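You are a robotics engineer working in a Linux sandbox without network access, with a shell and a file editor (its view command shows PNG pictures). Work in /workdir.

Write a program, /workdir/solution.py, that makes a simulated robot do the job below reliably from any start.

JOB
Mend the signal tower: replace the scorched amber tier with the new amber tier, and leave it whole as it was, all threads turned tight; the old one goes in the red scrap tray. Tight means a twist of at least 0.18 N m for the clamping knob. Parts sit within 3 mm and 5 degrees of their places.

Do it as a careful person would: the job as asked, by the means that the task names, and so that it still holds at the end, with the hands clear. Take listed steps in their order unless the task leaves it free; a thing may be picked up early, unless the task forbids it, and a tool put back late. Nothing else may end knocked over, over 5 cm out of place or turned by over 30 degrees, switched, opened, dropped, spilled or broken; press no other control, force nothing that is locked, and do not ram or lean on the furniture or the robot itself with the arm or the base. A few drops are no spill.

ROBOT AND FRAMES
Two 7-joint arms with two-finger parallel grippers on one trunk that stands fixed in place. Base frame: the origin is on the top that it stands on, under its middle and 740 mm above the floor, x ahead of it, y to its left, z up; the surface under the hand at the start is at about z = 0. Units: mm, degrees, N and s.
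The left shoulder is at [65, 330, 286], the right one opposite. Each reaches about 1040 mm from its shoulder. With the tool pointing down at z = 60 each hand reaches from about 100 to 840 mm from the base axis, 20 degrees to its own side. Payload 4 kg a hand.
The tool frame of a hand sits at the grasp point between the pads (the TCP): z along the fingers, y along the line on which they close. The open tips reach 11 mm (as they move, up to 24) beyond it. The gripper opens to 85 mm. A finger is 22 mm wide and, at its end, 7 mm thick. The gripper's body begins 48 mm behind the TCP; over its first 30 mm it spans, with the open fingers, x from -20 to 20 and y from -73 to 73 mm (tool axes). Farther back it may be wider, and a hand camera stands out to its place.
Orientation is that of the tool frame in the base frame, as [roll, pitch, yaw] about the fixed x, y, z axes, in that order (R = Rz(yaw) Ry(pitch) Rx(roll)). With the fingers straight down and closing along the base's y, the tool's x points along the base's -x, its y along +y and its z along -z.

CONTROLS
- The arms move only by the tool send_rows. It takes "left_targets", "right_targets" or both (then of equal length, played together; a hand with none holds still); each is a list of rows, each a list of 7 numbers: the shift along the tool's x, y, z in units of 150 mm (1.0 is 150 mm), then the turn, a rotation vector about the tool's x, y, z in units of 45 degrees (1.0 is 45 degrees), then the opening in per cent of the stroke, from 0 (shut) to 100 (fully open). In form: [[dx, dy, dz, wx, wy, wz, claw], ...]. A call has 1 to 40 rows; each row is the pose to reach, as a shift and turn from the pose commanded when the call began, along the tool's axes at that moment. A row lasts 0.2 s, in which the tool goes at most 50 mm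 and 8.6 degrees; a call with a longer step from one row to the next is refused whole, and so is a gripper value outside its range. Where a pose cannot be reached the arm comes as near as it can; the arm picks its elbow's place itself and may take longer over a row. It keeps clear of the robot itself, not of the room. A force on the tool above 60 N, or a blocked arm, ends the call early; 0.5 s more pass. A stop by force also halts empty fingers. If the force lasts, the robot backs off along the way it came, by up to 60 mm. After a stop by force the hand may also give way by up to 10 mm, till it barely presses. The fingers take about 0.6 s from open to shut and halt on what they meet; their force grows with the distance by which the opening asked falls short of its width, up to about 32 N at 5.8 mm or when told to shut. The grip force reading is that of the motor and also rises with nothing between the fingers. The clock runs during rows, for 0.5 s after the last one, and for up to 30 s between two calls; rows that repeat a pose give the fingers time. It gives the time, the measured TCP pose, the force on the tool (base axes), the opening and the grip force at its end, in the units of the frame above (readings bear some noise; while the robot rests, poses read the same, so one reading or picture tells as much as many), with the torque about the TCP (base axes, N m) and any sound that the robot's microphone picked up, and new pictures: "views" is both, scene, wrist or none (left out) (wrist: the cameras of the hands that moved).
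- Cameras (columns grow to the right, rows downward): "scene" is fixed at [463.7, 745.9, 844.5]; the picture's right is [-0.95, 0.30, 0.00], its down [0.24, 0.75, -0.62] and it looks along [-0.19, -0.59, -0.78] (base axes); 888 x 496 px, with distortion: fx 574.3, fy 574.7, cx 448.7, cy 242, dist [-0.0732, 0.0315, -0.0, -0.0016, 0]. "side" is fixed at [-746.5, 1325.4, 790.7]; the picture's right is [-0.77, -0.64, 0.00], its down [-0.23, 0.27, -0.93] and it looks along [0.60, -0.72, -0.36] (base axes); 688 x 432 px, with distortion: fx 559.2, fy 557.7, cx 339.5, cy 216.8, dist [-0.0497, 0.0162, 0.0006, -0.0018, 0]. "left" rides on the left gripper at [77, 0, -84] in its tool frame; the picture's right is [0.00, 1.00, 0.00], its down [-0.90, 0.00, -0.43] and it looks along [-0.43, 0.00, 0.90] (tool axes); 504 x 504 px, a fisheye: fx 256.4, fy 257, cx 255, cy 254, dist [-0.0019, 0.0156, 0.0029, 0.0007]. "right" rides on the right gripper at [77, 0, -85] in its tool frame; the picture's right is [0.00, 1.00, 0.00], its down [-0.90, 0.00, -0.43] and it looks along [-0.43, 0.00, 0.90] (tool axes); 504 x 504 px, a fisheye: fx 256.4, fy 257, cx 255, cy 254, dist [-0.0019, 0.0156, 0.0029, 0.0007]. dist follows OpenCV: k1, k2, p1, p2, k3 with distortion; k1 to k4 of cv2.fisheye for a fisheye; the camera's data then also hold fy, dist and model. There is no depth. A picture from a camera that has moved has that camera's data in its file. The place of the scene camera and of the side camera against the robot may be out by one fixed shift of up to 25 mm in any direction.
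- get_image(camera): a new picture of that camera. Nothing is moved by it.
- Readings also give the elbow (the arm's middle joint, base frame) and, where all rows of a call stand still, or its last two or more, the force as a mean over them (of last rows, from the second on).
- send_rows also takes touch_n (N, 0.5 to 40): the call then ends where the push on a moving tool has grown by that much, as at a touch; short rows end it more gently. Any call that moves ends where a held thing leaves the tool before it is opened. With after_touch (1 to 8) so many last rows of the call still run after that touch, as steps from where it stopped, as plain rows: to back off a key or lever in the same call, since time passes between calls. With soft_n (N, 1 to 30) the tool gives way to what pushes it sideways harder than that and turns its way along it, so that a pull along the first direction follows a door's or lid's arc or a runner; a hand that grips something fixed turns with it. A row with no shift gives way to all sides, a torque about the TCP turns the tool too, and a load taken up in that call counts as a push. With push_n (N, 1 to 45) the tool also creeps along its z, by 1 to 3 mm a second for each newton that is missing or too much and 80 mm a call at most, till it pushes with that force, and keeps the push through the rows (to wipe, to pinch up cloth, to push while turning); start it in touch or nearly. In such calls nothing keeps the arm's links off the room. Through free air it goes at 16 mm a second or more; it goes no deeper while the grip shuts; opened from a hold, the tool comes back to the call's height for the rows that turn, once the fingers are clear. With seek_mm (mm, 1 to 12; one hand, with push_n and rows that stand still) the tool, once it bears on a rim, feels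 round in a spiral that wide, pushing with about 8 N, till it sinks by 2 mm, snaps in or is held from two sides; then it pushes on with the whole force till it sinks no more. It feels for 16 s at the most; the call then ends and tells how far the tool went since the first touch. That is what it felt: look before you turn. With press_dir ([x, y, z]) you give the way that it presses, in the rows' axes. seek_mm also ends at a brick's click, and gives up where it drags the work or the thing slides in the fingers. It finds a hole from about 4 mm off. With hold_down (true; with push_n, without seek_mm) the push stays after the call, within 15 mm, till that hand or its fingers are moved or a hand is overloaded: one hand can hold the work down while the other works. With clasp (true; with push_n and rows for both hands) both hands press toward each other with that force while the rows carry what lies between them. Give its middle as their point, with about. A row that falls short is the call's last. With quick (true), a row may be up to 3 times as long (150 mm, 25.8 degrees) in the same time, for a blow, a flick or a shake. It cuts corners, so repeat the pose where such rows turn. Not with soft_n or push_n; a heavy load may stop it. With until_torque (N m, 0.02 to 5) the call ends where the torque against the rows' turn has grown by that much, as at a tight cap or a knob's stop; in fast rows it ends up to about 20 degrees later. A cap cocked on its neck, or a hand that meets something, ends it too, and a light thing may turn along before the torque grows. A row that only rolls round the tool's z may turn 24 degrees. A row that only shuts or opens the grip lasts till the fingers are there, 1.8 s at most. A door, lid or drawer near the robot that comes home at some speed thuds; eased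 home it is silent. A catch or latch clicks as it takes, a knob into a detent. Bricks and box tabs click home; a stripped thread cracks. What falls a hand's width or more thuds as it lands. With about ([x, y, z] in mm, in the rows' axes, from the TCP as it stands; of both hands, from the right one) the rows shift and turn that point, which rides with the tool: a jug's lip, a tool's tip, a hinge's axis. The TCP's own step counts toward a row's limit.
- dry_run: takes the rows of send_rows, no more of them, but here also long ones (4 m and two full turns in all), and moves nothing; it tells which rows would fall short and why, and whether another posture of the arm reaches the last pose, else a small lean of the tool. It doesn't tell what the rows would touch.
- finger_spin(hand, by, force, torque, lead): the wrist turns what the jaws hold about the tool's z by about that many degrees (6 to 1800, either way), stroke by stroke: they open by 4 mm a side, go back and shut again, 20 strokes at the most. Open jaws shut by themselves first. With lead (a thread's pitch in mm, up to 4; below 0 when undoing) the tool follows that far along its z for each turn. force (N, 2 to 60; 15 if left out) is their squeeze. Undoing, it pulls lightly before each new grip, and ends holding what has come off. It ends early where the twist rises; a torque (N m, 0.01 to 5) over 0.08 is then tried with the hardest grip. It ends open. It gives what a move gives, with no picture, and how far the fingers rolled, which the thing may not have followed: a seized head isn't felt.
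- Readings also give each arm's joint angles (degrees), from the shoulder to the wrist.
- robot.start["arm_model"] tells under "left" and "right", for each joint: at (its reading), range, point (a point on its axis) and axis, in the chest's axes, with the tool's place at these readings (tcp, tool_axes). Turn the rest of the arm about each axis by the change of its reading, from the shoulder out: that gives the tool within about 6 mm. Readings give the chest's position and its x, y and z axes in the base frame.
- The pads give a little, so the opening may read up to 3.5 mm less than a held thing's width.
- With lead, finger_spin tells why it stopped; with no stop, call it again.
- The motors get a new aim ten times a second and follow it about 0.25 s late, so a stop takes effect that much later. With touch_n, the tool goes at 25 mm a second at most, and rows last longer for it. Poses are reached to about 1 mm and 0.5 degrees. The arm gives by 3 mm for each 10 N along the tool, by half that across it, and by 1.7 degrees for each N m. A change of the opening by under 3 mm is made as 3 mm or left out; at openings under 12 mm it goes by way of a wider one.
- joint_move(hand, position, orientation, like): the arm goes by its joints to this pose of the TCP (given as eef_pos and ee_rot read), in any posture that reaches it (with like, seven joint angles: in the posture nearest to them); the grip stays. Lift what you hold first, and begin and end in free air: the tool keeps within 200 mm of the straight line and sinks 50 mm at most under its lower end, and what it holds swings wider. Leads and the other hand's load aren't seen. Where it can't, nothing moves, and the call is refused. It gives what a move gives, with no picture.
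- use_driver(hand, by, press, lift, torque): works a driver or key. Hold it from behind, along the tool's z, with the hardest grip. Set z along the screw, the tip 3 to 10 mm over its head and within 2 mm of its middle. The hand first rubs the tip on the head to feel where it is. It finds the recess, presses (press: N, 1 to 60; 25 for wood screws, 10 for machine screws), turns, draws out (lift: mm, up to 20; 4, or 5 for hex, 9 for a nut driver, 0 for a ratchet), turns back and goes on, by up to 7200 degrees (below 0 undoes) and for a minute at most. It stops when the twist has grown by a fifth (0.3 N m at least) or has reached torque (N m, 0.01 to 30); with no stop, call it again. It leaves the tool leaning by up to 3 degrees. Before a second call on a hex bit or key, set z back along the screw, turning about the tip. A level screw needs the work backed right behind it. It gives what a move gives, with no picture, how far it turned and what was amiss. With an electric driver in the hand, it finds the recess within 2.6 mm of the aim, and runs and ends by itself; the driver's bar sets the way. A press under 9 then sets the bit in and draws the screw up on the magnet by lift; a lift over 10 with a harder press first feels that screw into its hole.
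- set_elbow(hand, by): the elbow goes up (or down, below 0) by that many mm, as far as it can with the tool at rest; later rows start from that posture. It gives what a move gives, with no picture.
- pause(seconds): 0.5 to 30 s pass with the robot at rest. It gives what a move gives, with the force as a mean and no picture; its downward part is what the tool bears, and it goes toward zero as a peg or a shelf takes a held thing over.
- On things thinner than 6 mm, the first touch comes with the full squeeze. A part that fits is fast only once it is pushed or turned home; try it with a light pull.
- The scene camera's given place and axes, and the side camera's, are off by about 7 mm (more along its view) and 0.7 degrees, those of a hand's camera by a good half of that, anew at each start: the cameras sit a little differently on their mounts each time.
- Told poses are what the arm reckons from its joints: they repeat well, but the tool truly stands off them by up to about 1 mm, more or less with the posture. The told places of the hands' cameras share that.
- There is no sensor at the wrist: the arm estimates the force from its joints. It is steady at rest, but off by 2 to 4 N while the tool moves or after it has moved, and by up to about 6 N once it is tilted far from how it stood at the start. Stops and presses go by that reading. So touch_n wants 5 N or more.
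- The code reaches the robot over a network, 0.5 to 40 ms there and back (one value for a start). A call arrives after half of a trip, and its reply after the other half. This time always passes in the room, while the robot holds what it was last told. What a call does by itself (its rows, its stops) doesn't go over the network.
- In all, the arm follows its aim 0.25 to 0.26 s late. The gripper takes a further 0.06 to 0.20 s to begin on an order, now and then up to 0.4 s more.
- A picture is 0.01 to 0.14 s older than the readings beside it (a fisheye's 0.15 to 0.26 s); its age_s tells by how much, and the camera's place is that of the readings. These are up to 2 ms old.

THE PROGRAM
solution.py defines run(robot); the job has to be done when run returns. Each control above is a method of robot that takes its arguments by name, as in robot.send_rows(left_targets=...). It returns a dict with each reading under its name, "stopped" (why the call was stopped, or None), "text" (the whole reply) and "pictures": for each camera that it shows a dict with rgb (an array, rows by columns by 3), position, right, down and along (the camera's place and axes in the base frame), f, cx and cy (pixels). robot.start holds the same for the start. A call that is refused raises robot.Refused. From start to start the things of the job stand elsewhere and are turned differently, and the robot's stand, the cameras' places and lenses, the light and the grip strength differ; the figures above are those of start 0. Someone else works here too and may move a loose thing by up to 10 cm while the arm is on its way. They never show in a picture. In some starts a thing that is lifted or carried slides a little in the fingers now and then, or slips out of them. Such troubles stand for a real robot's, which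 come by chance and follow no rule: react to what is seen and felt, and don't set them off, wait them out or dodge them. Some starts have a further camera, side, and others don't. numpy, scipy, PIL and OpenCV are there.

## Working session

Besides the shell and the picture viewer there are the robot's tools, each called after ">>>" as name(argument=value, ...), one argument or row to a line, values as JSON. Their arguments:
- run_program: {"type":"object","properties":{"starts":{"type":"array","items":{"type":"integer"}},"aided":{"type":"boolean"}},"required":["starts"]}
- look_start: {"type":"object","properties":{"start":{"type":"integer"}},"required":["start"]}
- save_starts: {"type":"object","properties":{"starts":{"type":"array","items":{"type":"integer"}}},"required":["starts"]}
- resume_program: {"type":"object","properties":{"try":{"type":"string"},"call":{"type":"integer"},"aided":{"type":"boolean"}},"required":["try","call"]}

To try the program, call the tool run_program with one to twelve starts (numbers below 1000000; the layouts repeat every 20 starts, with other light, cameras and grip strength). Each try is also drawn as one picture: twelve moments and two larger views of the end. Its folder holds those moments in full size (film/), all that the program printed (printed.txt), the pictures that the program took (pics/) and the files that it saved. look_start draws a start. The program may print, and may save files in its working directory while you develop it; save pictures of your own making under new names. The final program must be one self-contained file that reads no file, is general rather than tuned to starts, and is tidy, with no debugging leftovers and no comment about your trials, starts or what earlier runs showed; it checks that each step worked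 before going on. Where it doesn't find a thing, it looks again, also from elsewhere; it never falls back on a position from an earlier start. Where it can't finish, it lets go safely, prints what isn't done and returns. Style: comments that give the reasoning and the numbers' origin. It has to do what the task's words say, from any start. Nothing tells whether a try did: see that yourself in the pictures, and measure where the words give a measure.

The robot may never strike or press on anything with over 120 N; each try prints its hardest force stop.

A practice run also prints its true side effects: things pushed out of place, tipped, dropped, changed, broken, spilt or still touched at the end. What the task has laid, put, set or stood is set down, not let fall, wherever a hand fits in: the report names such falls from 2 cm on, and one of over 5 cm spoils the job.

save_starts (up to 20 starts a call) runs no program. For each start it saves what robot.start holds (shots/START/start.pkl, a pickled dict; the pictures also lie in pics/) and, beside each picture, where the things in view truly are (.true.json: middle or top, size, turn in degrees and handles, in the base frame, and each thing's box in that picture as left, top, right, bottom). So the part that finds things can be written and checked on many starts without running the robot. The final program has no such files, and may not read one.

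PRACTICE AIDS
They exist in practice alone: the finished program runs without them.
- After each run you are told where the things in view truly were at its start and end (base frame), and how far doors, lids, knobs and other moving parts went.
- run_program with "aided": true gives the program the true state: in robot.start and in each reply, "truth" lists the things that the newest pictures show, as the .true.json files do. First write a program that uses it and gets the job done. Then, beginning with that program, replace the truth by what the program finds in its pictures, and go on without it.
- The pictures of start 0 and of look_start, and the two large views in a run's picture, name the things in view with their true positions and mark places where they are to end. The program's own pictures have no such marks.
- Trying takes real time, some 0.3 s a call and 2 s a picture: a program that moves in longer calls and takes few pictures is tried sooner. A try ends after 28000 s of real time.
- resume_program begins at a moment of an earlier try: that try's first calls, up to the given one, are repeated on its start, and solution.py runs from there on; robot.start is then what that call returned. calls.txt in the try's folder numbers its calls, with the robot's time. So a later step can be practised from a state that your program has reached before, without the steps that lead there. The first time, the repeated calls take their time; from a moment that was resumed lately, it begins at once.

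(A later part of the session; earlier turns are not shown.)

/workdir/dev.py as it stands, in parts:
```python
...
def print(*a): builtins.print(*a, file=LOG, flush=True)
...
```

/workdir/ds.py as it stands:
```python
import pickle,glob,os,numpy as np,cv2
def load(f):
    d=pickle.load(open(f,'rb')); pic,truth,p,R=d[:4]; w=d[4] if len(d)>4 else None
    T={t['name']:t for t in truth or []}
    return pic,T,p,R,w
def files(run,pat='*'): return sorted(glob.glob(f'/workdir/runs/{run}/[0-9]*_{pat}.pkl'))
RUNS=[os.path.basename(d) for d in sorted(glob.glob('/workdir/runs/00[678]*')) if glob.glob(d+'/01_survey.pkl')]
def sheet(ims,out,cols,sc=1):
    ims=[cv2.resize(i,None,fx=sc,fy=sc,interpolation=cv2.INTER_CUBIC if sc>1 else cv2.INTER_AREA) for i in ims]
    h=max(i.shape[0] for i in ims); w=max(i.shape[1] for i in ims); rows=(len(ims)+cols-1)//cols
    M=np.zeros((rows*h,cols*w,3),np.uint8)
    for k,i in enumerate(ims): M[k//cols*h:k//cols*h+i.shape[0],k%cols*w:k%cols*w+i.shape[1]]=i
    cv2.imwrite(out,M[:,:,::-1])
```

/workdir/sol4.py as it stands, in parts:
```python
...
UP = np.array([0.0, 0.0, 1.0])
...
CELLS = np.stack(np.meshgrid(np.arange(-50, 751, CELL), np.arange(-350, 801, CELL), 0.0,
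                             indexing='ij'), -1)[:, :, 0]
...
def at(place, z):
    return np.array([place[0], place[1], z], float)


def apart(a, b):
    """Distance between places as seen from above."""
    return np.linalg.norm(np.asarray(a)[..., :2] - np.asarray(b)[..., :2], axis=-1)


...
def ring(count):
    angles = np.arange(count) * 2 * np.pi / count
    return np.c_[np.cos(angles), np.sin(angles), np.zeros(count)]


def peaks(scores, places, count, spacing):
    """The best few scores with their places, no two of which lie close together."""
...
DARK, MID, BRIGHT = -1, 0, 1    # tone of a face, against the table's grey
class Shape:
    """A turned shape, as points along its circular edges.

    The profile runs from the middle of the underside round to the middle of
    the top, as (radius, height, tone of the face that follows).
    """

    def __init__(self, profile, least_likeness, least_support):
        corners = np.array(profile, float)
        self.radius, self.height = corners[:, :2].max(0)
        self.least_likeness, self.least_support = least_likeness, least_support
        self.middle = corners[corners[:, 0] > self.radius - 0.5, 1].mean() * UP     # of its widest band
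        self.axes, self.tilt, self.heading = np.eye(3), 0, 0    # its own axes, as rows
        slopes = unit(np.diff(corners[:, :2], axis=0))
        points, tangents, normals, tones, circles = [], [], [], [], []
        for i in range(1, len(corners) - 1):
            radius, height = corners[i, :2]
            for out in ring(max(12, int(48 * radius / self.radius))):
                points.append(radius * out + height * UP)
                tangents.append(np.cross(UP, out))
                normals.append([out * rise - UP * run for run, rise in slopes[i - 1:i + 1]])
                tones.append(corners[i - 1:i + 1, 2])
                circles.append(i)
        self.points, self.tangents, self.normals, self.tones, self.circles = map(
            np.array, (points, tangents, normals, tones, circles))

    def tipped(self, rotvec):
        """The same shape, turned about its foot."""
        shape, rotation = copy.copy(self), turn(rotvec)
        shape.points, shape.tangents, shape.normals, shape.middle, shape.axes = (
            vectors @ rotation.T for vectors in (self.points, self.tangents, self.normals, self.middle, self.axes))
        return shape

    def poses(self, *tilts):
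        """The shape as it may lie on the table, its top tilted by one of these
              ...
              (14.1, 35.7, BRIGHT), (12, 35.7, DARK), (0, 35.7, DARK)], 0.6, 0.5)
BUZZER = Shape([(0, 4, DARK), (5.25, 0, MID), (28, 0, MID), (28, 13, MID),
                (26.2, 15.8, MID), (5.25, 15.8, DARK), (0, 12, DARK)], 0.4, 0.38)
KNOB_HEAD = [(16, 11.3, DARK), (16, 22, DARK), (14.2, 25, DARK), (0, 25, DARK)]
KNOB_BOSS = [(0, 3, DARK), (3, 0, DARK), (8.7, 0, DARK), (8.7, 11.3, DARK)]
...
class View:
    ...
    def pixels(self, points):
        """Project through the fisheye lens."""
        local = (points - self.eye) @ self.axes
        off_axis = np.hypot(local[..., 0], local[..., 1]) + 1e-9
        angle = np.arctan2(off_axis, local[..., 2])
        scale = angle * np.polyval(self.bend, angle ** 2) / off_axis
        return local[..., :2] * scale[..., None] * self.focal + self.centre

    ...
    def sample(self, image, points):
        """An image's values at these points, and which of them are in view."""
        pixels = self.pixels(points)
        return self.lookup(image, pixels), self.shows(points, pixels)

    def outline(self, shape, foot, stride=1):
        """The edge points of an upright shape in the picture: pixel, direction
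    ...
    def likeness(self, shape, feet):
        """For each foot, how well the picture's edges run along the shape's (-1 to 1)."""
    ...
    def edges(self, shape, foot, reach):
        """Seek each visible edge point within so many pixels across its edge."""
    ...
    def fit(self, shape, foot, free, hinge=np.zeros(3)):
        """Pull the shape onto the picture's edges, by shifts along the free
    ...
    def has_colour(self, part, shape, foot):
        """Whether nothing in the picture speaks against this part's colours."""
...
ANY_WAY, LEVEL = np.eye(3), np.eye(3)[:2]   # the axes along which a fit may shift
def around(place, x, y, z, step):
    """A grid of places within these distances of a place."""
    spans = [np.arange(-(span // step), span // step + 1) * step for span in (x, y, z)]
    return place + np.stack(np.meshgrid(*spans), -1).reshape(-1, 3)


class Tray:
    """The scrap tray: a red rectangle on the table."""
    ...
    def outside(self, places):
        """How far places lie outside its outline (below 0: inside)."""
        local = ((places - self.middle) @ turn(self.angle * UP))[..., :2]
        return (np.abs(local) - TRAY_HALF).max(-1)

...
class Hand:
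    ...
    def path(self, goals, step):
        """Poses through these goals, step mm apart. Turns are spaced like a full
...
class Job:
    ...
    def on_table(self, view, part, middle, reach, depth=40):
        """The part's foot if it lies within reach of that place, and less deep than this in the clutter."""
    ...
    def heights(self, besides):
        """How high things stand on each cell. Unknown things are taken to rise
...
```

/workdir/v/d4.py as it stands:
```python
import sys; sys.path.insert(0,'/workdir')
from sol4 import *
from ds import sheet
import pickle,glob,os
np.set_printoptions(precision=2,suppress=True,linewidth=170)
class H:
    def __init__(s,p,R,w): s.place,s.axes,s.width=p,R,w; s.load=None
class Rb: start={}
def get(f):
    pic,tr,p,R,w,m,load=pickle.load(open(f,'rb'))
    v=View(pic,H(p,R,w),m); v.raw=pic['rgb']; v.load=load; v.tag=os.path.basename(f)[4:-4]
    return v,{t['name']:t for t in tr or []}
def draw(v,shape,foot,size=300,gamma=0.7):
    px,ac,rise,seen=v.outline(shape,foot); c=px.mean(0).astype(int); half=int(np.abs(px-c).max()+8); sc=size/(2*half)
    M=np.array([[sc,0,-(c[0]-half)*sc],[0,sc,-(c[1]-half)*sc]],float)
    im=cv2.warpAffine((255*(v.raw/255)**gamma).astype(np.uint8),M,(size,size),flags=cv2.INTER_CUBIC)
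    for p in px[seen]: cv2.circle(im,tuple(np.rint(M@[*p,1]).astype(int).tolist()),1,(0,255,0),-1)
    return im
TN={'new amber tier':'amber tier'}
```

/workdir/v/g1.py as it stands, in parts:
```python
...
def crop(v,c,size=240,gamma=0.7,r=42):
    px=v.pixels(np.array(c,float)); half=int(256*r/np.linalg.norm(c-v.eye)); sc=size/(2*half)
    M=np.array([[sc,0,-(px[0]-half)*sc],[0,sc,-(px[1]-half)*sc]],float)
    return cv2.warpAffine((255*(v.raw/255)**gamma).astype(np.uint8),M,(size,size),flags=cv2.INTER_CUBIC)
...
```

```bash
cd /workdir; f() { sed 's/np.float64//g; s/array//g' | cut -c1-165; }; echo == 60311; grep -B2 -A34 "INJECT drop sc" runs/040_start60311/log.txt | f; echo == 60304;  grep -A9 "INJECT drop new" runs/040_start60304/log.txt | f;  echo == 60310;  grep -A12 "INJECT drop" runs/040_start60310/log.txt | grep dropped | f; echo == 60308;  grep -A16 "INJECT drop" runs/040_start60308/log.txt | grep dropped | f
```

```text
== 60311
[372s #24] took scorched amber tier 56.0 [61.2, 31.9, 17.5, 96.3, 20.1, 84.2, -141.6]
   go {'step': 5, 'touch_n': 8} to [330.  404.2  40. ] at [329.9 403.8  52.1] F [1.3, 2.3, 0.6] T [-0.28, 0.42, 0.3] stopped in row 15 (left hand): the force on the 
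INJECT drop scorched amber tier [329.9 403.8  52.1]
   LOST scorched amber tier from [329.9 402.8 112.2] at [330.1, 403.6, 111.9] 0.0 [1.5, 0.6, -0.2] gripper_width: 85.2 right_grip_force: 0.1 right_joint angles: [-2.
scorched amber tier: it is not between the fingers
   plan scorch [330.  404.2   0. ] [([330. , 404.2,  25. ]), 10, 42]
   dropped? [398s #25] scorch 130 [329.4 402.4   4. ] err [ 0.4 -0.6  0. ] 0 0 100.0
[398s #25] found scorched amber tier [329.4 402.4   4. ] err [ 0.4 -0.6  0. ] (0, 0)
   plan scorch [329.4 402.4   4. ] [([329.4, 402.4,  29. ]), 10, 42]
   dropped? [423s #26] scorch 18 [329.4 402.8   4. ] err [ 0.4 -0.2  0. ] 0 0 100.0
[440s #26] took scorched amber tier 58.5 [-2.7, 33.5, 16.6, 92.9, -2.6, 96.4, -169.1]
   stock [360. 370.] []
   plan scorch [360. 370.   4.] [([360., 370.,  29.]), -60, (42.0)]
   stock [360. 370.] []
   hand [451s #28] [358.1 369.  199.1] err [ 0.1 -1.  -0.9] rel [ -1.3  -0.9 -26.3] tilt -0.2 lean 42 w 58.5
   hand [454s #29] [360.2 370.5  54.4] err [ 0.2 -0.5 -0.6] rel [ -1.1  -1.2 -26.4] tilt -0.2 lean 42 w 58.5
   go {'step': 5, 'touch_n': 8} to [361.3 371.7  20.4] at [362.3 371.1  31.8] F [2.1, -2.4, 0.0] T [0.09, 0.26, 0.21] stopped in row 13 (left hand): the force on the
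   plan scorch [361.3 369.2   4. ] [([361.3, 369.2,  29. ]), -110, 42]
[464s #30] found scorched amber tier [360.4 369.6   4. ] err [-0.6 -0.4 -2. ] TILT 2 False
   plan new am [404.2  16.5   0. ] [([404.2,  16.5,  25. ]), -120, 42]
[468s #31] found new amber tier [404.1  16.6   0. ] err [ 0.1 -1.4  0. ] False
   plan new am [404.1  16.6   0. ] [([404.1,  16.6,  25. ]), -120, 42]
[484s #33] took new amber tier 54.8 [59.3, 41.0, -7.9, 77.7, 37.6, 90.6, -136.1]
INJECT drop new amber tier [374.7 369.2 119.5]
   LOST new amber tier from [374.7 368.7 180.2] at [374.8, 368.9, 179.9] 0.0 [0.2, -1.7, -1.0] ripper_width: 85.2 right_grip_force: 0.0 right_joint angles: [-2.2, 2.
new amber tier: it is not between the fingers
   plan new am [375.  369.2   0. ] [([375. , 369.2,  25. ]), -10, 0.0]
   dropped? [504s #34] new am 130 [401.5 369.5   4. ] err [ 19.5   0.5 -37. ] TILT 4 30 180 164.0
[504s #34] found new amber tier [401.5 369.5   4. ] err [ 19.5   0.5 -37. ] TILT 4 (30, 180)
   plan new am [401.5 369.5   4. ] [([401.5, 369.5,  41.9]), (-179.84448573079715), 0.0]
   dropped? [531s #35] new am 18 None err None TILT 4 true [382. 369.  41.] 30 180 164.0
new amber tier: it is no longer where it was
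   plan new am [401.5 369.5   4. ] [([401.5, 369.5,  41.9]), (-179.84448573079715), 0.0]
   dropped? [540s #36] new am 130 None err None TILT 4 true [382. 369.  41.] 30 180 164.0
   dropped? [563s #37] new am 450 [388.4 387.1   0. ] err [  6.4  18.1 -41. ] TILT 4 15 257 164.0
[563s #37] found new amber tier [388.4 387.1   0. ] err [  6.4  18.1 -41. ] TILT 4 (15, 257)
   plan new am [388.4 387.1   0. ] [([388.4, 387.1,  33. ]), (-102.85924179587994), 0.0]
== 60304
INJECT drop new amber tier [299.4 169.9  50.5]
   LOST new amber tier from [298.7 171.2 110.3] at [298.6, 171.0, 110.1] 0.0 [-1.7, -0.7, -1.3] ripper_width: 85.2 right_grip_force: 0.0 right_joint angles: [-7.8, 2
new amber tier: it is not between the fingers
   plan new am [299.1 170.1   0. ] [([299.1, 170.1,  25. ]), -130, 42]
   dropped? [679s #44] new am 130 [284.5 158.8   0. ] err [-2.5 -0.2 -4. ] TILT 9 0 0 260.0
[679s #44] found new amber tier [284.5 158.8   0. ] err [-2.5 -0.2 -4. ] TILT 9 (0, 0)
   plan new am [284.5 158.8   0. ] [([284.5, 158.8,  25. ]), -150, 42]
   dropped? [700s #45] new am 18 [288.5 157.8   0. ] err [ 1.5 -1.2 -4. ] TILT 9 15 156 260.0
new amber tier: it has moved
   plan new am [288.5 157.8   0. ] [([288.5, 157.8,  33. ]), (-204.32972003414355), 0.0]
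== 60310
   dropped? [291s #10] clampi 130 None err None true [365.  369.    4.5] 0 0 122.0
   dropped? [302s #11] clampi 450 None err None true [365.  369.    4.5] 0 0 122.0
   dropped? [328s #12] clampi 450 [367.8 367.8   4. ] err [ 2.8 -1.2 -0.5] 0 0 122.0
   dropped? [363s #13] clampi 18 None err None true [365.  369.    4.5] 0 0 122.0
   dropped? [369s #14] clampi 130 None err None true [365.  369.    4.5] 0 0 122.0
== 60308
   dropped? [322s #15] buzzer 130 [291.9 134.5   0. ] err [-134.1   46.5  -20. ] TILT 90 30 122 -36.0
   dropped? [333s #16] buzzer 18 None err None TILT 90 true [426.  88.  20.] 30 122 -36.0
   dropped? [339s #17] buzzer 130 None err None TILT 90 true [426.  88.  20.] 30 122 -36.0
   dropped? [347s #18] buzzer 450 [-59.8 405.3   0. ] err [-485.8  317.3  -20. ] TILT 90 30 330 -36.0
```

```bash
cd /workdir/v
grep -h "took" ../runs/0[1-4]*/log.txt | awk '{for(i=1;i<=NF;i++) if($i ~ /^\[[-0-9]/ && i>3){print $4, $(i-1); break}}' | sort | awk '{if($2>m[$1])m[$1]=$2; n[$1]++; if($2>56.3||($1=="clamping"&&$2>32.3))print} END{for(k in m)print k,m[k],n[k]}'
cat > g14.py <<'E'
from d4 import *
import sol4,time,random,re
from multiprocessing import Pool
cv2.setNumThreads(1)
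PB=list(BUZZER.poses(0,15,30,90,150,165,180))
def job_for(run,f):
    J=Job(Rb); L=open(run+'/log.txt').read()
    m=re.search(r'survey tray \[\s*([\d.]+)\s+([\d.]+)',L); J.tray=Tray(np.array([float(m[1]),float(m[2]),0]),0)
    J.rod=at((365,round((J.tray.middle[1]-190)/50+0.4)*50-20),0)
    im=cv2.imread(run+'/map.png',0)[::2,::2][::-1,::-1]
    J.bare=(im==255)|(apart(CELLS,J.rod)<80)|(J.tray.outside(CELLS)<10)
    TR={}
    for g in sorted(glob.glob(run+'/*.pkl')):
        for t in pickle.load(open(g,'rb'))[1] or []: TR[t['name']]=t
        if g==f: break
    for p in J.parts:
        t=TR.get(TN.get(p.name,p.name))
        if t: p.foot=at(t['centre'],max(0,t['centre'][2]-p.shape.height/2)); J.bare|=apart(CELLS,p.foot)<40
    return J,TR
def cands(v,part,feet,poses):
    out=[]
    busy = cv2.blur((v.rough > 0.04).astype(np.float32), (41, 41))
    feet = feet[v.sample(busy, feet + part.shape.middle)[0] > 0.02]
    if not len(feet): return out
    rough = np.max([v.likeness(pose, feet) for pose in poses if pose.tilt % 90 == 0], 0)
    for _, place in peaks(rough, feet, 6, 25):
        near = around(place, 15, 15, 0, 1.5)
        scores = np.array([v.likeness(pose, near) for pose in poses])
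        for i in np.argsort(scores.max(1))[-6:]:
            foot, veer, support = v.fit(poses[i], near[scores[i].argmax()], LEVEL, UP)
            pose = poses[i].tipped(veer * UP)
            score = max(scores[i].max(), v.likeness(pose, foot[None])[0])
            if score>0.35 and support>0.25 and v.has_colour(part,pose,foot): out.append((pose.tilt,score,support,*foot[:2],v.outline(pose,foot)[3].sum()))
    return out
def one(f):
    run=os.path.dirname(f); J,TR=job_for(run,f); v,tr=get(f); p=J.buzzer; t=TR['buzzer']
    got=[]
    v.match_dropped=lambda part,feet: got.extend(cands(v,part,feet,PB))
    p.dropped=True; p.foot=at(t['centre'],0) if t['centre'][2]<50 else p.foot
    J.on_table(v,p,v.tool,18 if 'reach' in f else 450,10)
    return f[14:],t['centre'],t['tilt'],v.tool,got
if __name__=='__main__':
    F=[]
    for run,lo,hi in (('040_start60305',14,24),('040_start60308',15,18),('037_start60009',47,52),('040_start60301',13,16),('040_start60303',42,48),('039_start60209',15,23)):
        F+=[f for f in sorted(glob.glob(f'/workdir/runs/{run}/*.pkl')) if lo<=int(os.path.basename(f)[:3])<=hi and ('views' in f or 'reach_table' in f)]
    print(len(F))
    with Pool(2) as Q: R=Q.map(one,F,1)
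    pickle.dump(R,open('g14.pkl','wb'))
    for f,c,tilt,tool,got in R:
        T=[g for g in got if apart(g[3:5],c)<10]; N=[g for g in got if apart(g[3:5],c)>=20]
        fmt=lambda G: 'none' if not G else '%d s%.2f u%.2f (%.0f,%.0f) n%d'%max(G,key=lambda g:g[1]+.4*g[2])
        print(f[9:24],'tilt',tilt,'z',c[2],'d%.0f h%.0f'%(apart(tool,c),tool[2]),'| T',fmt(T),'| F',fmt(N))
E
timeout 578 python3 g14.py
```

```text
clamping 32.9
red 56.4
red 57.2
scorched 58.5
new 56.1 103
clamping 32.9 252
red 57.2 211
scorched 58.5 118
buzzer 56.2 203
31
60305/014_views tilt 0 z 152.0 d230 h225 | T none | F 90 s0.76 u0.44 (457,-318) n72
60305/015_reach tilt 0 z 152.0 d238 h90 | T none | F none
60305/016_views tilt 0 z 152.0 d229 h224 | T none | F 90 s0.74 u0.43 (457,-317) n72
60305/017_reach tilt 0 z 152.0 d232 h87 | T none | F none
60305/020_views tilt 0 z 152.0 d142 h226 | T none | F 90 s0.80 u0.44 (361,135) n73
60305/021_views tilt 0 z 152.0 d1 h224 | T none | F 90 s0.62 u0.46 (352,227) n78
60305/023_views tilt 90 z 28.0 d26 h225 | T none | F 90 s0.79 u0.70 (391,442) n72
60305/024_views tilt 90 z 28.0 d213 h265 | T none | F 90 s0.70 u0.37 (406,171) n72
60308/015_views tilt 90 z 28.0 d20 h225 | T none | F 90 s0.65 u0.48 (447,-97) n74
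60308/016_reach tilt 90 z 28.0 d142 h88 | T none | F none
60308/017_views tilt 90 z 28.0 d142 h226 | T none | F 90 s0.76 u0.43 (459,-218) n71
60308/018_views tilt 90 z 28.0 d202 h264 | T none | F 90 s0.72 u0.43 (406,272) n72
60009/047_views tilt 90 z 28.0 d15 h225 | T none | F 90 s0.86 u0.38 (451,-215) n48
60009/048_views tilt 90 z 28.0 d129 h265 | T none | F 90 s0.74 u0.35 (406,175) n72
60301/013_views tilt 0 z 152.0 d1 h225 | T none | F 90 s0.69 u0.47 (341,343) n71
60301/015_views tilt 9 z 12.0 d5 h225 | T 15 s0.84 u0.59 (292,232) n116 | F 90 s0.70 u0.60 (-8,390) n73
60301/016_reach tilt 9 z 12.0 d3 h83 | T 0 s0.73 u0.42 (290,229) n107 | F none
60303/044_views tilt 0 z 8.0 d139 h225 | T 0 s0.84 u0.67 (483,210) n110 | F 90 s0.73 u0.40 (403,278) n72
60303/045_views tilt 0 z 8.0 d3 h226 | T 0 s0.87 u0.71 (483,210) n117 | F 90 s0.82 u0.40 (374,316) n71
60303/046_reach tilt 0 z 8.0 d0 h82 | T 0 s0.78 u0.74 (484,210) n106 | F none
60303/047_reach tilt 0 z 8.0 d1 h22 | T 0 s0.62 u0.73 (484,210) n100 | F none
60303/048_views tilt 9 z 12.0 d9 h225 | T 15 s0.86 u0.67 (362,206) n120 | F 90 s0.85 u0.44 (326,295) n75
60209/015_views tilt 180 z 8.0 d105 h225 | T none | F 90 s0.68 u0.29 (405,178) n72
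60209/016_reach tilt 180 z 8.0 d231 h86 | T none | F 30 s0.37 u0.28 (524,240) n100
60209/017_views tilt 180 z 8.0 d240 h225 | T none | F 90 s0.75 u0.63 (597,409) n70
60209/018_views tilt 180 z 8.0 d105 h265 | T none | F 90 s0.76 u0.36 (406,174) n72
60209/019_reach tilt 180 z 8.0 d2 h82 | T 180 s0.82 u0.87 (367,77) n75 | F none
60209/020_views tilt 180 z 8.0 d1 h225 | T 180 s0.82 u0.86 (368,77) n77 | F 90 s0.75 u0.51 (409,159) n72
60209/021_reach tilt 180 z 8.0 d6 h86 | T 180 s0.73 u0.65 (367,77) n84 | F none
60209/022_views tilt 0 z 8.0 d3 h225 | T 0 s0.81 u0.66 (193,-49) n116 | F 90 s0.78 u0.50 (550,-10) n49
60209/023_reach tilt 0 z 8.0 d2 h82 | T 0 s0.71 u0.70 (193,-50) n106 | F none
```

```bash
cd /workdir/v; cat > g15.py <<'E'
from d4 import *
from PIL import Image
PB=list(BUZZER.poses(90)); ims=[]
for pat in ('040_start60305/023','040_start60308/015','037_start60009/047','040_start60305/024','040_start60308/017','040_start60308/018'):
    f=glob.glob(f'/workdir/runs/{pat}*.pkl')[0]; v,tr=get(f); t=tr['buzzer']
    near=around(at(t['centre'],0),6,6,0,1.5); S=np.array([v.likeness(p,near) for p in PB]); i=S.max(1).argmax()
    foot,veer,u=v.fit(PB[i],near[S[i].argmax()],LEVEL,UP); print(pat,PB[i].heading,t['yaw'] if 'yaw' in t else '',S.max().round(2),round(u,2),foot,t['centre'])
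    c=v.pixels(np.array(t['centre'],float)); r=45
    ims.append(np.array(Image.fromarray(v.raw).crop((int(c[0]-r),int(c[1]-r),int(c[0]+r),int(c[1]+r))).resize((300,300),Image.BICUBIC)))
Image.fromarray(np.vstack([np.hstack(ims[:3]),np.hstack(ims[3:])])).save('x1.png')
E
python3 g15.py
```

```text
040_start60305/023 0.0 -90.0 0.62 0.39 [261.17 369.53   0.  ] [260.0, 365.0, 28.0]
040_start60308/015 150.0 -126.0 0.4 0.31 [425.77  89.22   0.  ] [426.0, 88.0, 28.0]
037_start60009/047 90.0 0.0 0.43 0.48 [400.18  54.01   0.  ] [400.0, 55.0, 28.0]
040_start60305/024 0.0 -90.0 0.59 0.49 [258.77 365.3    0.  ] [260.0, 365.0, 28.0]
040_start60308/017 315.0 -126.0 0.39 0.4 [424.92  88.56   0.  ] [426.0, 88.0, 28.0]
040_start60308/018 150.0 -126.0 0.36 0.4 [425.44  92.08   0.  ] [426.0, 88.0, 28.0]
```

View /workdir/v/x1.png

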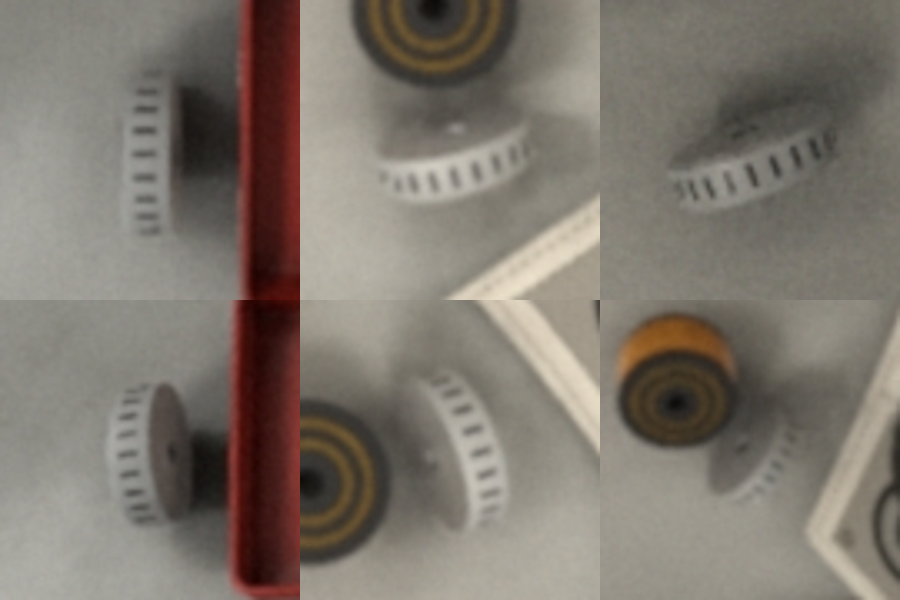

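```bash
cd /workdir; cp sol4.py v/sol4_040.py; python3 - <<'E'
s=open('sol4.py').read()
def rep(a,b,n=1):
    global s
    assert s.count(a)==n,(a,s.count(a))
    s=s.replace(a,b)
rep('''    the top, as (radius, height, tone of the face that follows).
    """

    def __init__(self, profile, least_likeness, least_support):
''','''    the top, as (radius, height, tone of the face that follows). Slots round the
    wall add edges that run along the axis, at these heights.
    """

    def __init__(self, profile, least_likeness, least_support, slots=()):
''')
rep('''        points, tangents, normals, tones, circles = [], [], [], [], []
        for i in range(1, len(corners) - 1):
            radius, height = corners[i, :2]
            for out in ring(max(12, int(48 * radius / self.radius))):
                points.append(radius * out + height * UP)
                tangents.append(np.cross(UP, out))
                normals.append([out * rise - UP * run for run, rise in slopes[i - 1:i + 1]])
                tones.append(corners[i - 1:i + 1, 2])
                circles.append(i)
        self.points, self.tangents, self.normals, self.tones, self.circles = map(
            np.array, (points, tangents, normals, tones, circles))
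''','''        edges = []      # point, tangent, normals and tones of the two faces, number of the circle
        for i in range(1, len(corners) - 1):
            radius, height = corners[i, :2]
            for out in ring(max(12, int(48 * radius / self.radius))):
                normals = [out * rise - UP * run for run, rise in slopes[i - 1:i + 1]]
                edges.append((radius * out + height * UP, np.cross(UP, out), normals, corners[i - 1:i + 1, 2], i))
        edges += [(self.radius * out + height * UP, UP, [out, out], [MID, MID], 0)
                  for height in slots for out in ring(48)]
        self.points, self.tangents, self.normals, self.tones, self.circles = map(np.array, zip(*edges))
''')
rep('''BUZZER = Shape([(0, 4, DARK), (5.25, 0, MID), (28, 0, MID), (28, 13, MID),
                (26.2, 15.8, MID), (5.25, 15.8, DARK), (0, 12, DARK)], 0.4, 0.38)
''','''BUZZER_PROFILE = [(0, 4, DARK), (5.25, 0, MID), (28, 0, MID), (28, 13, MID),
                  (26.2, 15.8, MID), (5.25, 15.8, DARK), (0, 12, DARK)]
BUZZER = Shape(BUZZER_PROFILE, 0.4, 0.38)
''')
open('sol4.py','w').write(s)
E
cd v; sed -i 's/^PB=.*/PB=list(BUZZER.poses(0,15,30,150,165,180))+list(Shape(BUZZER_PROFILE,.4,.3,(5.5,7,8.5)).poses(90))/' g14.py; sed -i 's/^PB=list(BUZZER.poses(90))/PB=list(Shape(BUZZER_PROFILE,.4,.3,(5.5,7,8.5)).poses(90))/' g15.py; python3 g15.py; timeout 560 python3 g14.py
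```

```text
040_start60305/023 0.0 -90.0 0.61 0.64 [261.4  363.66   0.  ] [260.0, 365.0, 28.0]
040_start60308/015 150.0 -126.0 0.36 0.51 [426.65  89.94   0.  ] [426.0, 88.0, 28.0]
037_start60009/047 90.0 0.0 0.49 0.57 [401.03  54.07   0.  ] [400.0, 55.0, 28.0]
040_start60305/024 0.0 -90.0 0.55 0.58 [258.65 365.97   0.  ] [260.0, 365.0, 28.0]
040_start60308/017 150.0 -126.0 0.41 0.44 [426.69  89.41   0.  ] [426.0, 88.0, 28.0]
040_start60308/018 150.0 -126.0 0.25 0.4 [425.53  87.67   0.  ] [426.0, 88.0, 28.0]
31
60305/014_views tilt 0 z 152.0 d230 h225 | T none | F 150 s0.50 u0.39 (222,-297) n57
60305/015_reach tilt 0 z 152.0 d238 h90 | T none | F none
60305/016_views tilt 0 z 152.0 d229 h224 | T none | F 150 s0.42 u0.37 (222,-298) n62
60305/017_reach tilt 0 z 152.0 d232 h87 | T none | F none
60305/020_views tilt 0 z 152.0 d142 h226 | T none | F 90 s0.41 u0.43 (339,-255) n144
60305/021_views tilt 0 z 152.0 d1 h224 | T none | F 150 s0.52 u0.40 (530,296) n93
60305/023_views tilt 90 z 28.0 d26 h225 | T 90 s0.63 u0.63 (261,364) n137 | F 30 s0.41 u0.27 (50,235) n54
60305/024_views tilt 90 z 28.0 d213 h265 | T 90 s0.51 u0.70 (261,363) n168 | F 90 s0.50 u0.46 (527,295) n160
60308/015_views tilt 90 z 28.0 d20 h225 | T 90 s0.35 u0.47 (427,90) n168 | F 90 s0.40 u0.26 (319,329) n91
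60308/016_reach tilt 90 z 28.0 d142 h88 | T none | F none
60308/017_views tilt 90 z 28.0 d142 h226 | T 90 s0.40 u0.45 (427,89) n169 | F 165 s0.40 u0.30 (102,323) n94
60308/018_views tilt 90 z 28.0 d202 h264 | T none | F 30 s0.60 u0.33 (291,142) n106
60009/047_views tilt 90 z 28.0 d15 h225 | T 90 s0.49 u0.57 (401,54) n168 | F 90 s0.44 u0.39 (352,135) n136
60009/048_views tilt 90 z 28.0 d129 h265 | T 15 s0.59 u0.36 (401,63) n106 | F 90 s0.50 u0.42 (513,340) n161
60301/013_views tilt 0 z 152.0 d1 h225 | T none | F 30 s0.55 u0.47 (518,296) n104
60301/015_views tilt 9 z 12.0 d5 h225 | T 15 s0.84 u0.59 (292,232) n116 | F 150 s0.57 u0.57 (521,295) n95
60301/016_reach tilt 9 z 12.0 d3 h83 | T 0 s0.73 u0.42 (290,229) n107 | F none
60303/044_views tilt 0 z 8.0 d139 h225 | T 0 s0.84 u0.67 (483,210) n110 | F 15 s0.63 u0.41 (586,362) n106
60303/045_views tilt 0 z 8.0 d3 h226 | T 0 s0.87 u0.71 (483,210) n117 | F 90 s0.41 u0.28 (312,326) n141
60303/046_reach tilt 0 z 8.0 d0 h82 | T 0 s0.78 u0.74 (484,210) n106 | F none
60303/047_reach tilt 0 z 8.0 d1 h22 | T 0 s0.62 u0.73 (484,210) n100 | F none
60303/048_views tilt 9 z 12.0 d9 h225 | T 15 s0.86 u0.67 (362,206) n120 | F 30 s0.46 u0.46 (45,-58) n37
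60209/015_views tilt 180 z 8.0 d105 h225 | T none | F 30 s0.56 u0.42 (515,241) n103
60209/016_reach tilt 180 z 8.0 d231 h86 | T none | F 30 s0.37 u0.28 (524,240) n100
60209/017_views tilt 180 z 8.0 d240 h225 | T none | F 150 s0.65 u0.44 (405,202) n60
60209/018_views tilt 180 z 8.0 d105 h265 | T 0 s0.42 u0.57 (368,77) n114 | F 90 s0.38 u0.35 (346,227) n141
60209/019_reach tilt 180 z 8.0 d2 h82 | T 180 s0.82 u0.87 (367,77) n75 | F none
60209/020_views tilt 180 z 8.0 d1 h225 | T 180 s0.82 u0.86 (368,77) n77 | F 90 s0.42 u0.41 (409,157) n135
60209/021_reach tilt 180 z 8.0 d6 h86 | T 180 s0.73 u0.65 (367,77) n84 | F none
60209/022_views tilt 0 z 8.0 d3 h225 | T 0 s0.81 u0.66 (193,-49) n116 | F 150 s0.45 u0.35 (318,-277) n70
60209/023_reach tilt 0 z 8.0 d2 h82 | T 0 s0.71 u0.70 (193,-50) n106 | F none
```

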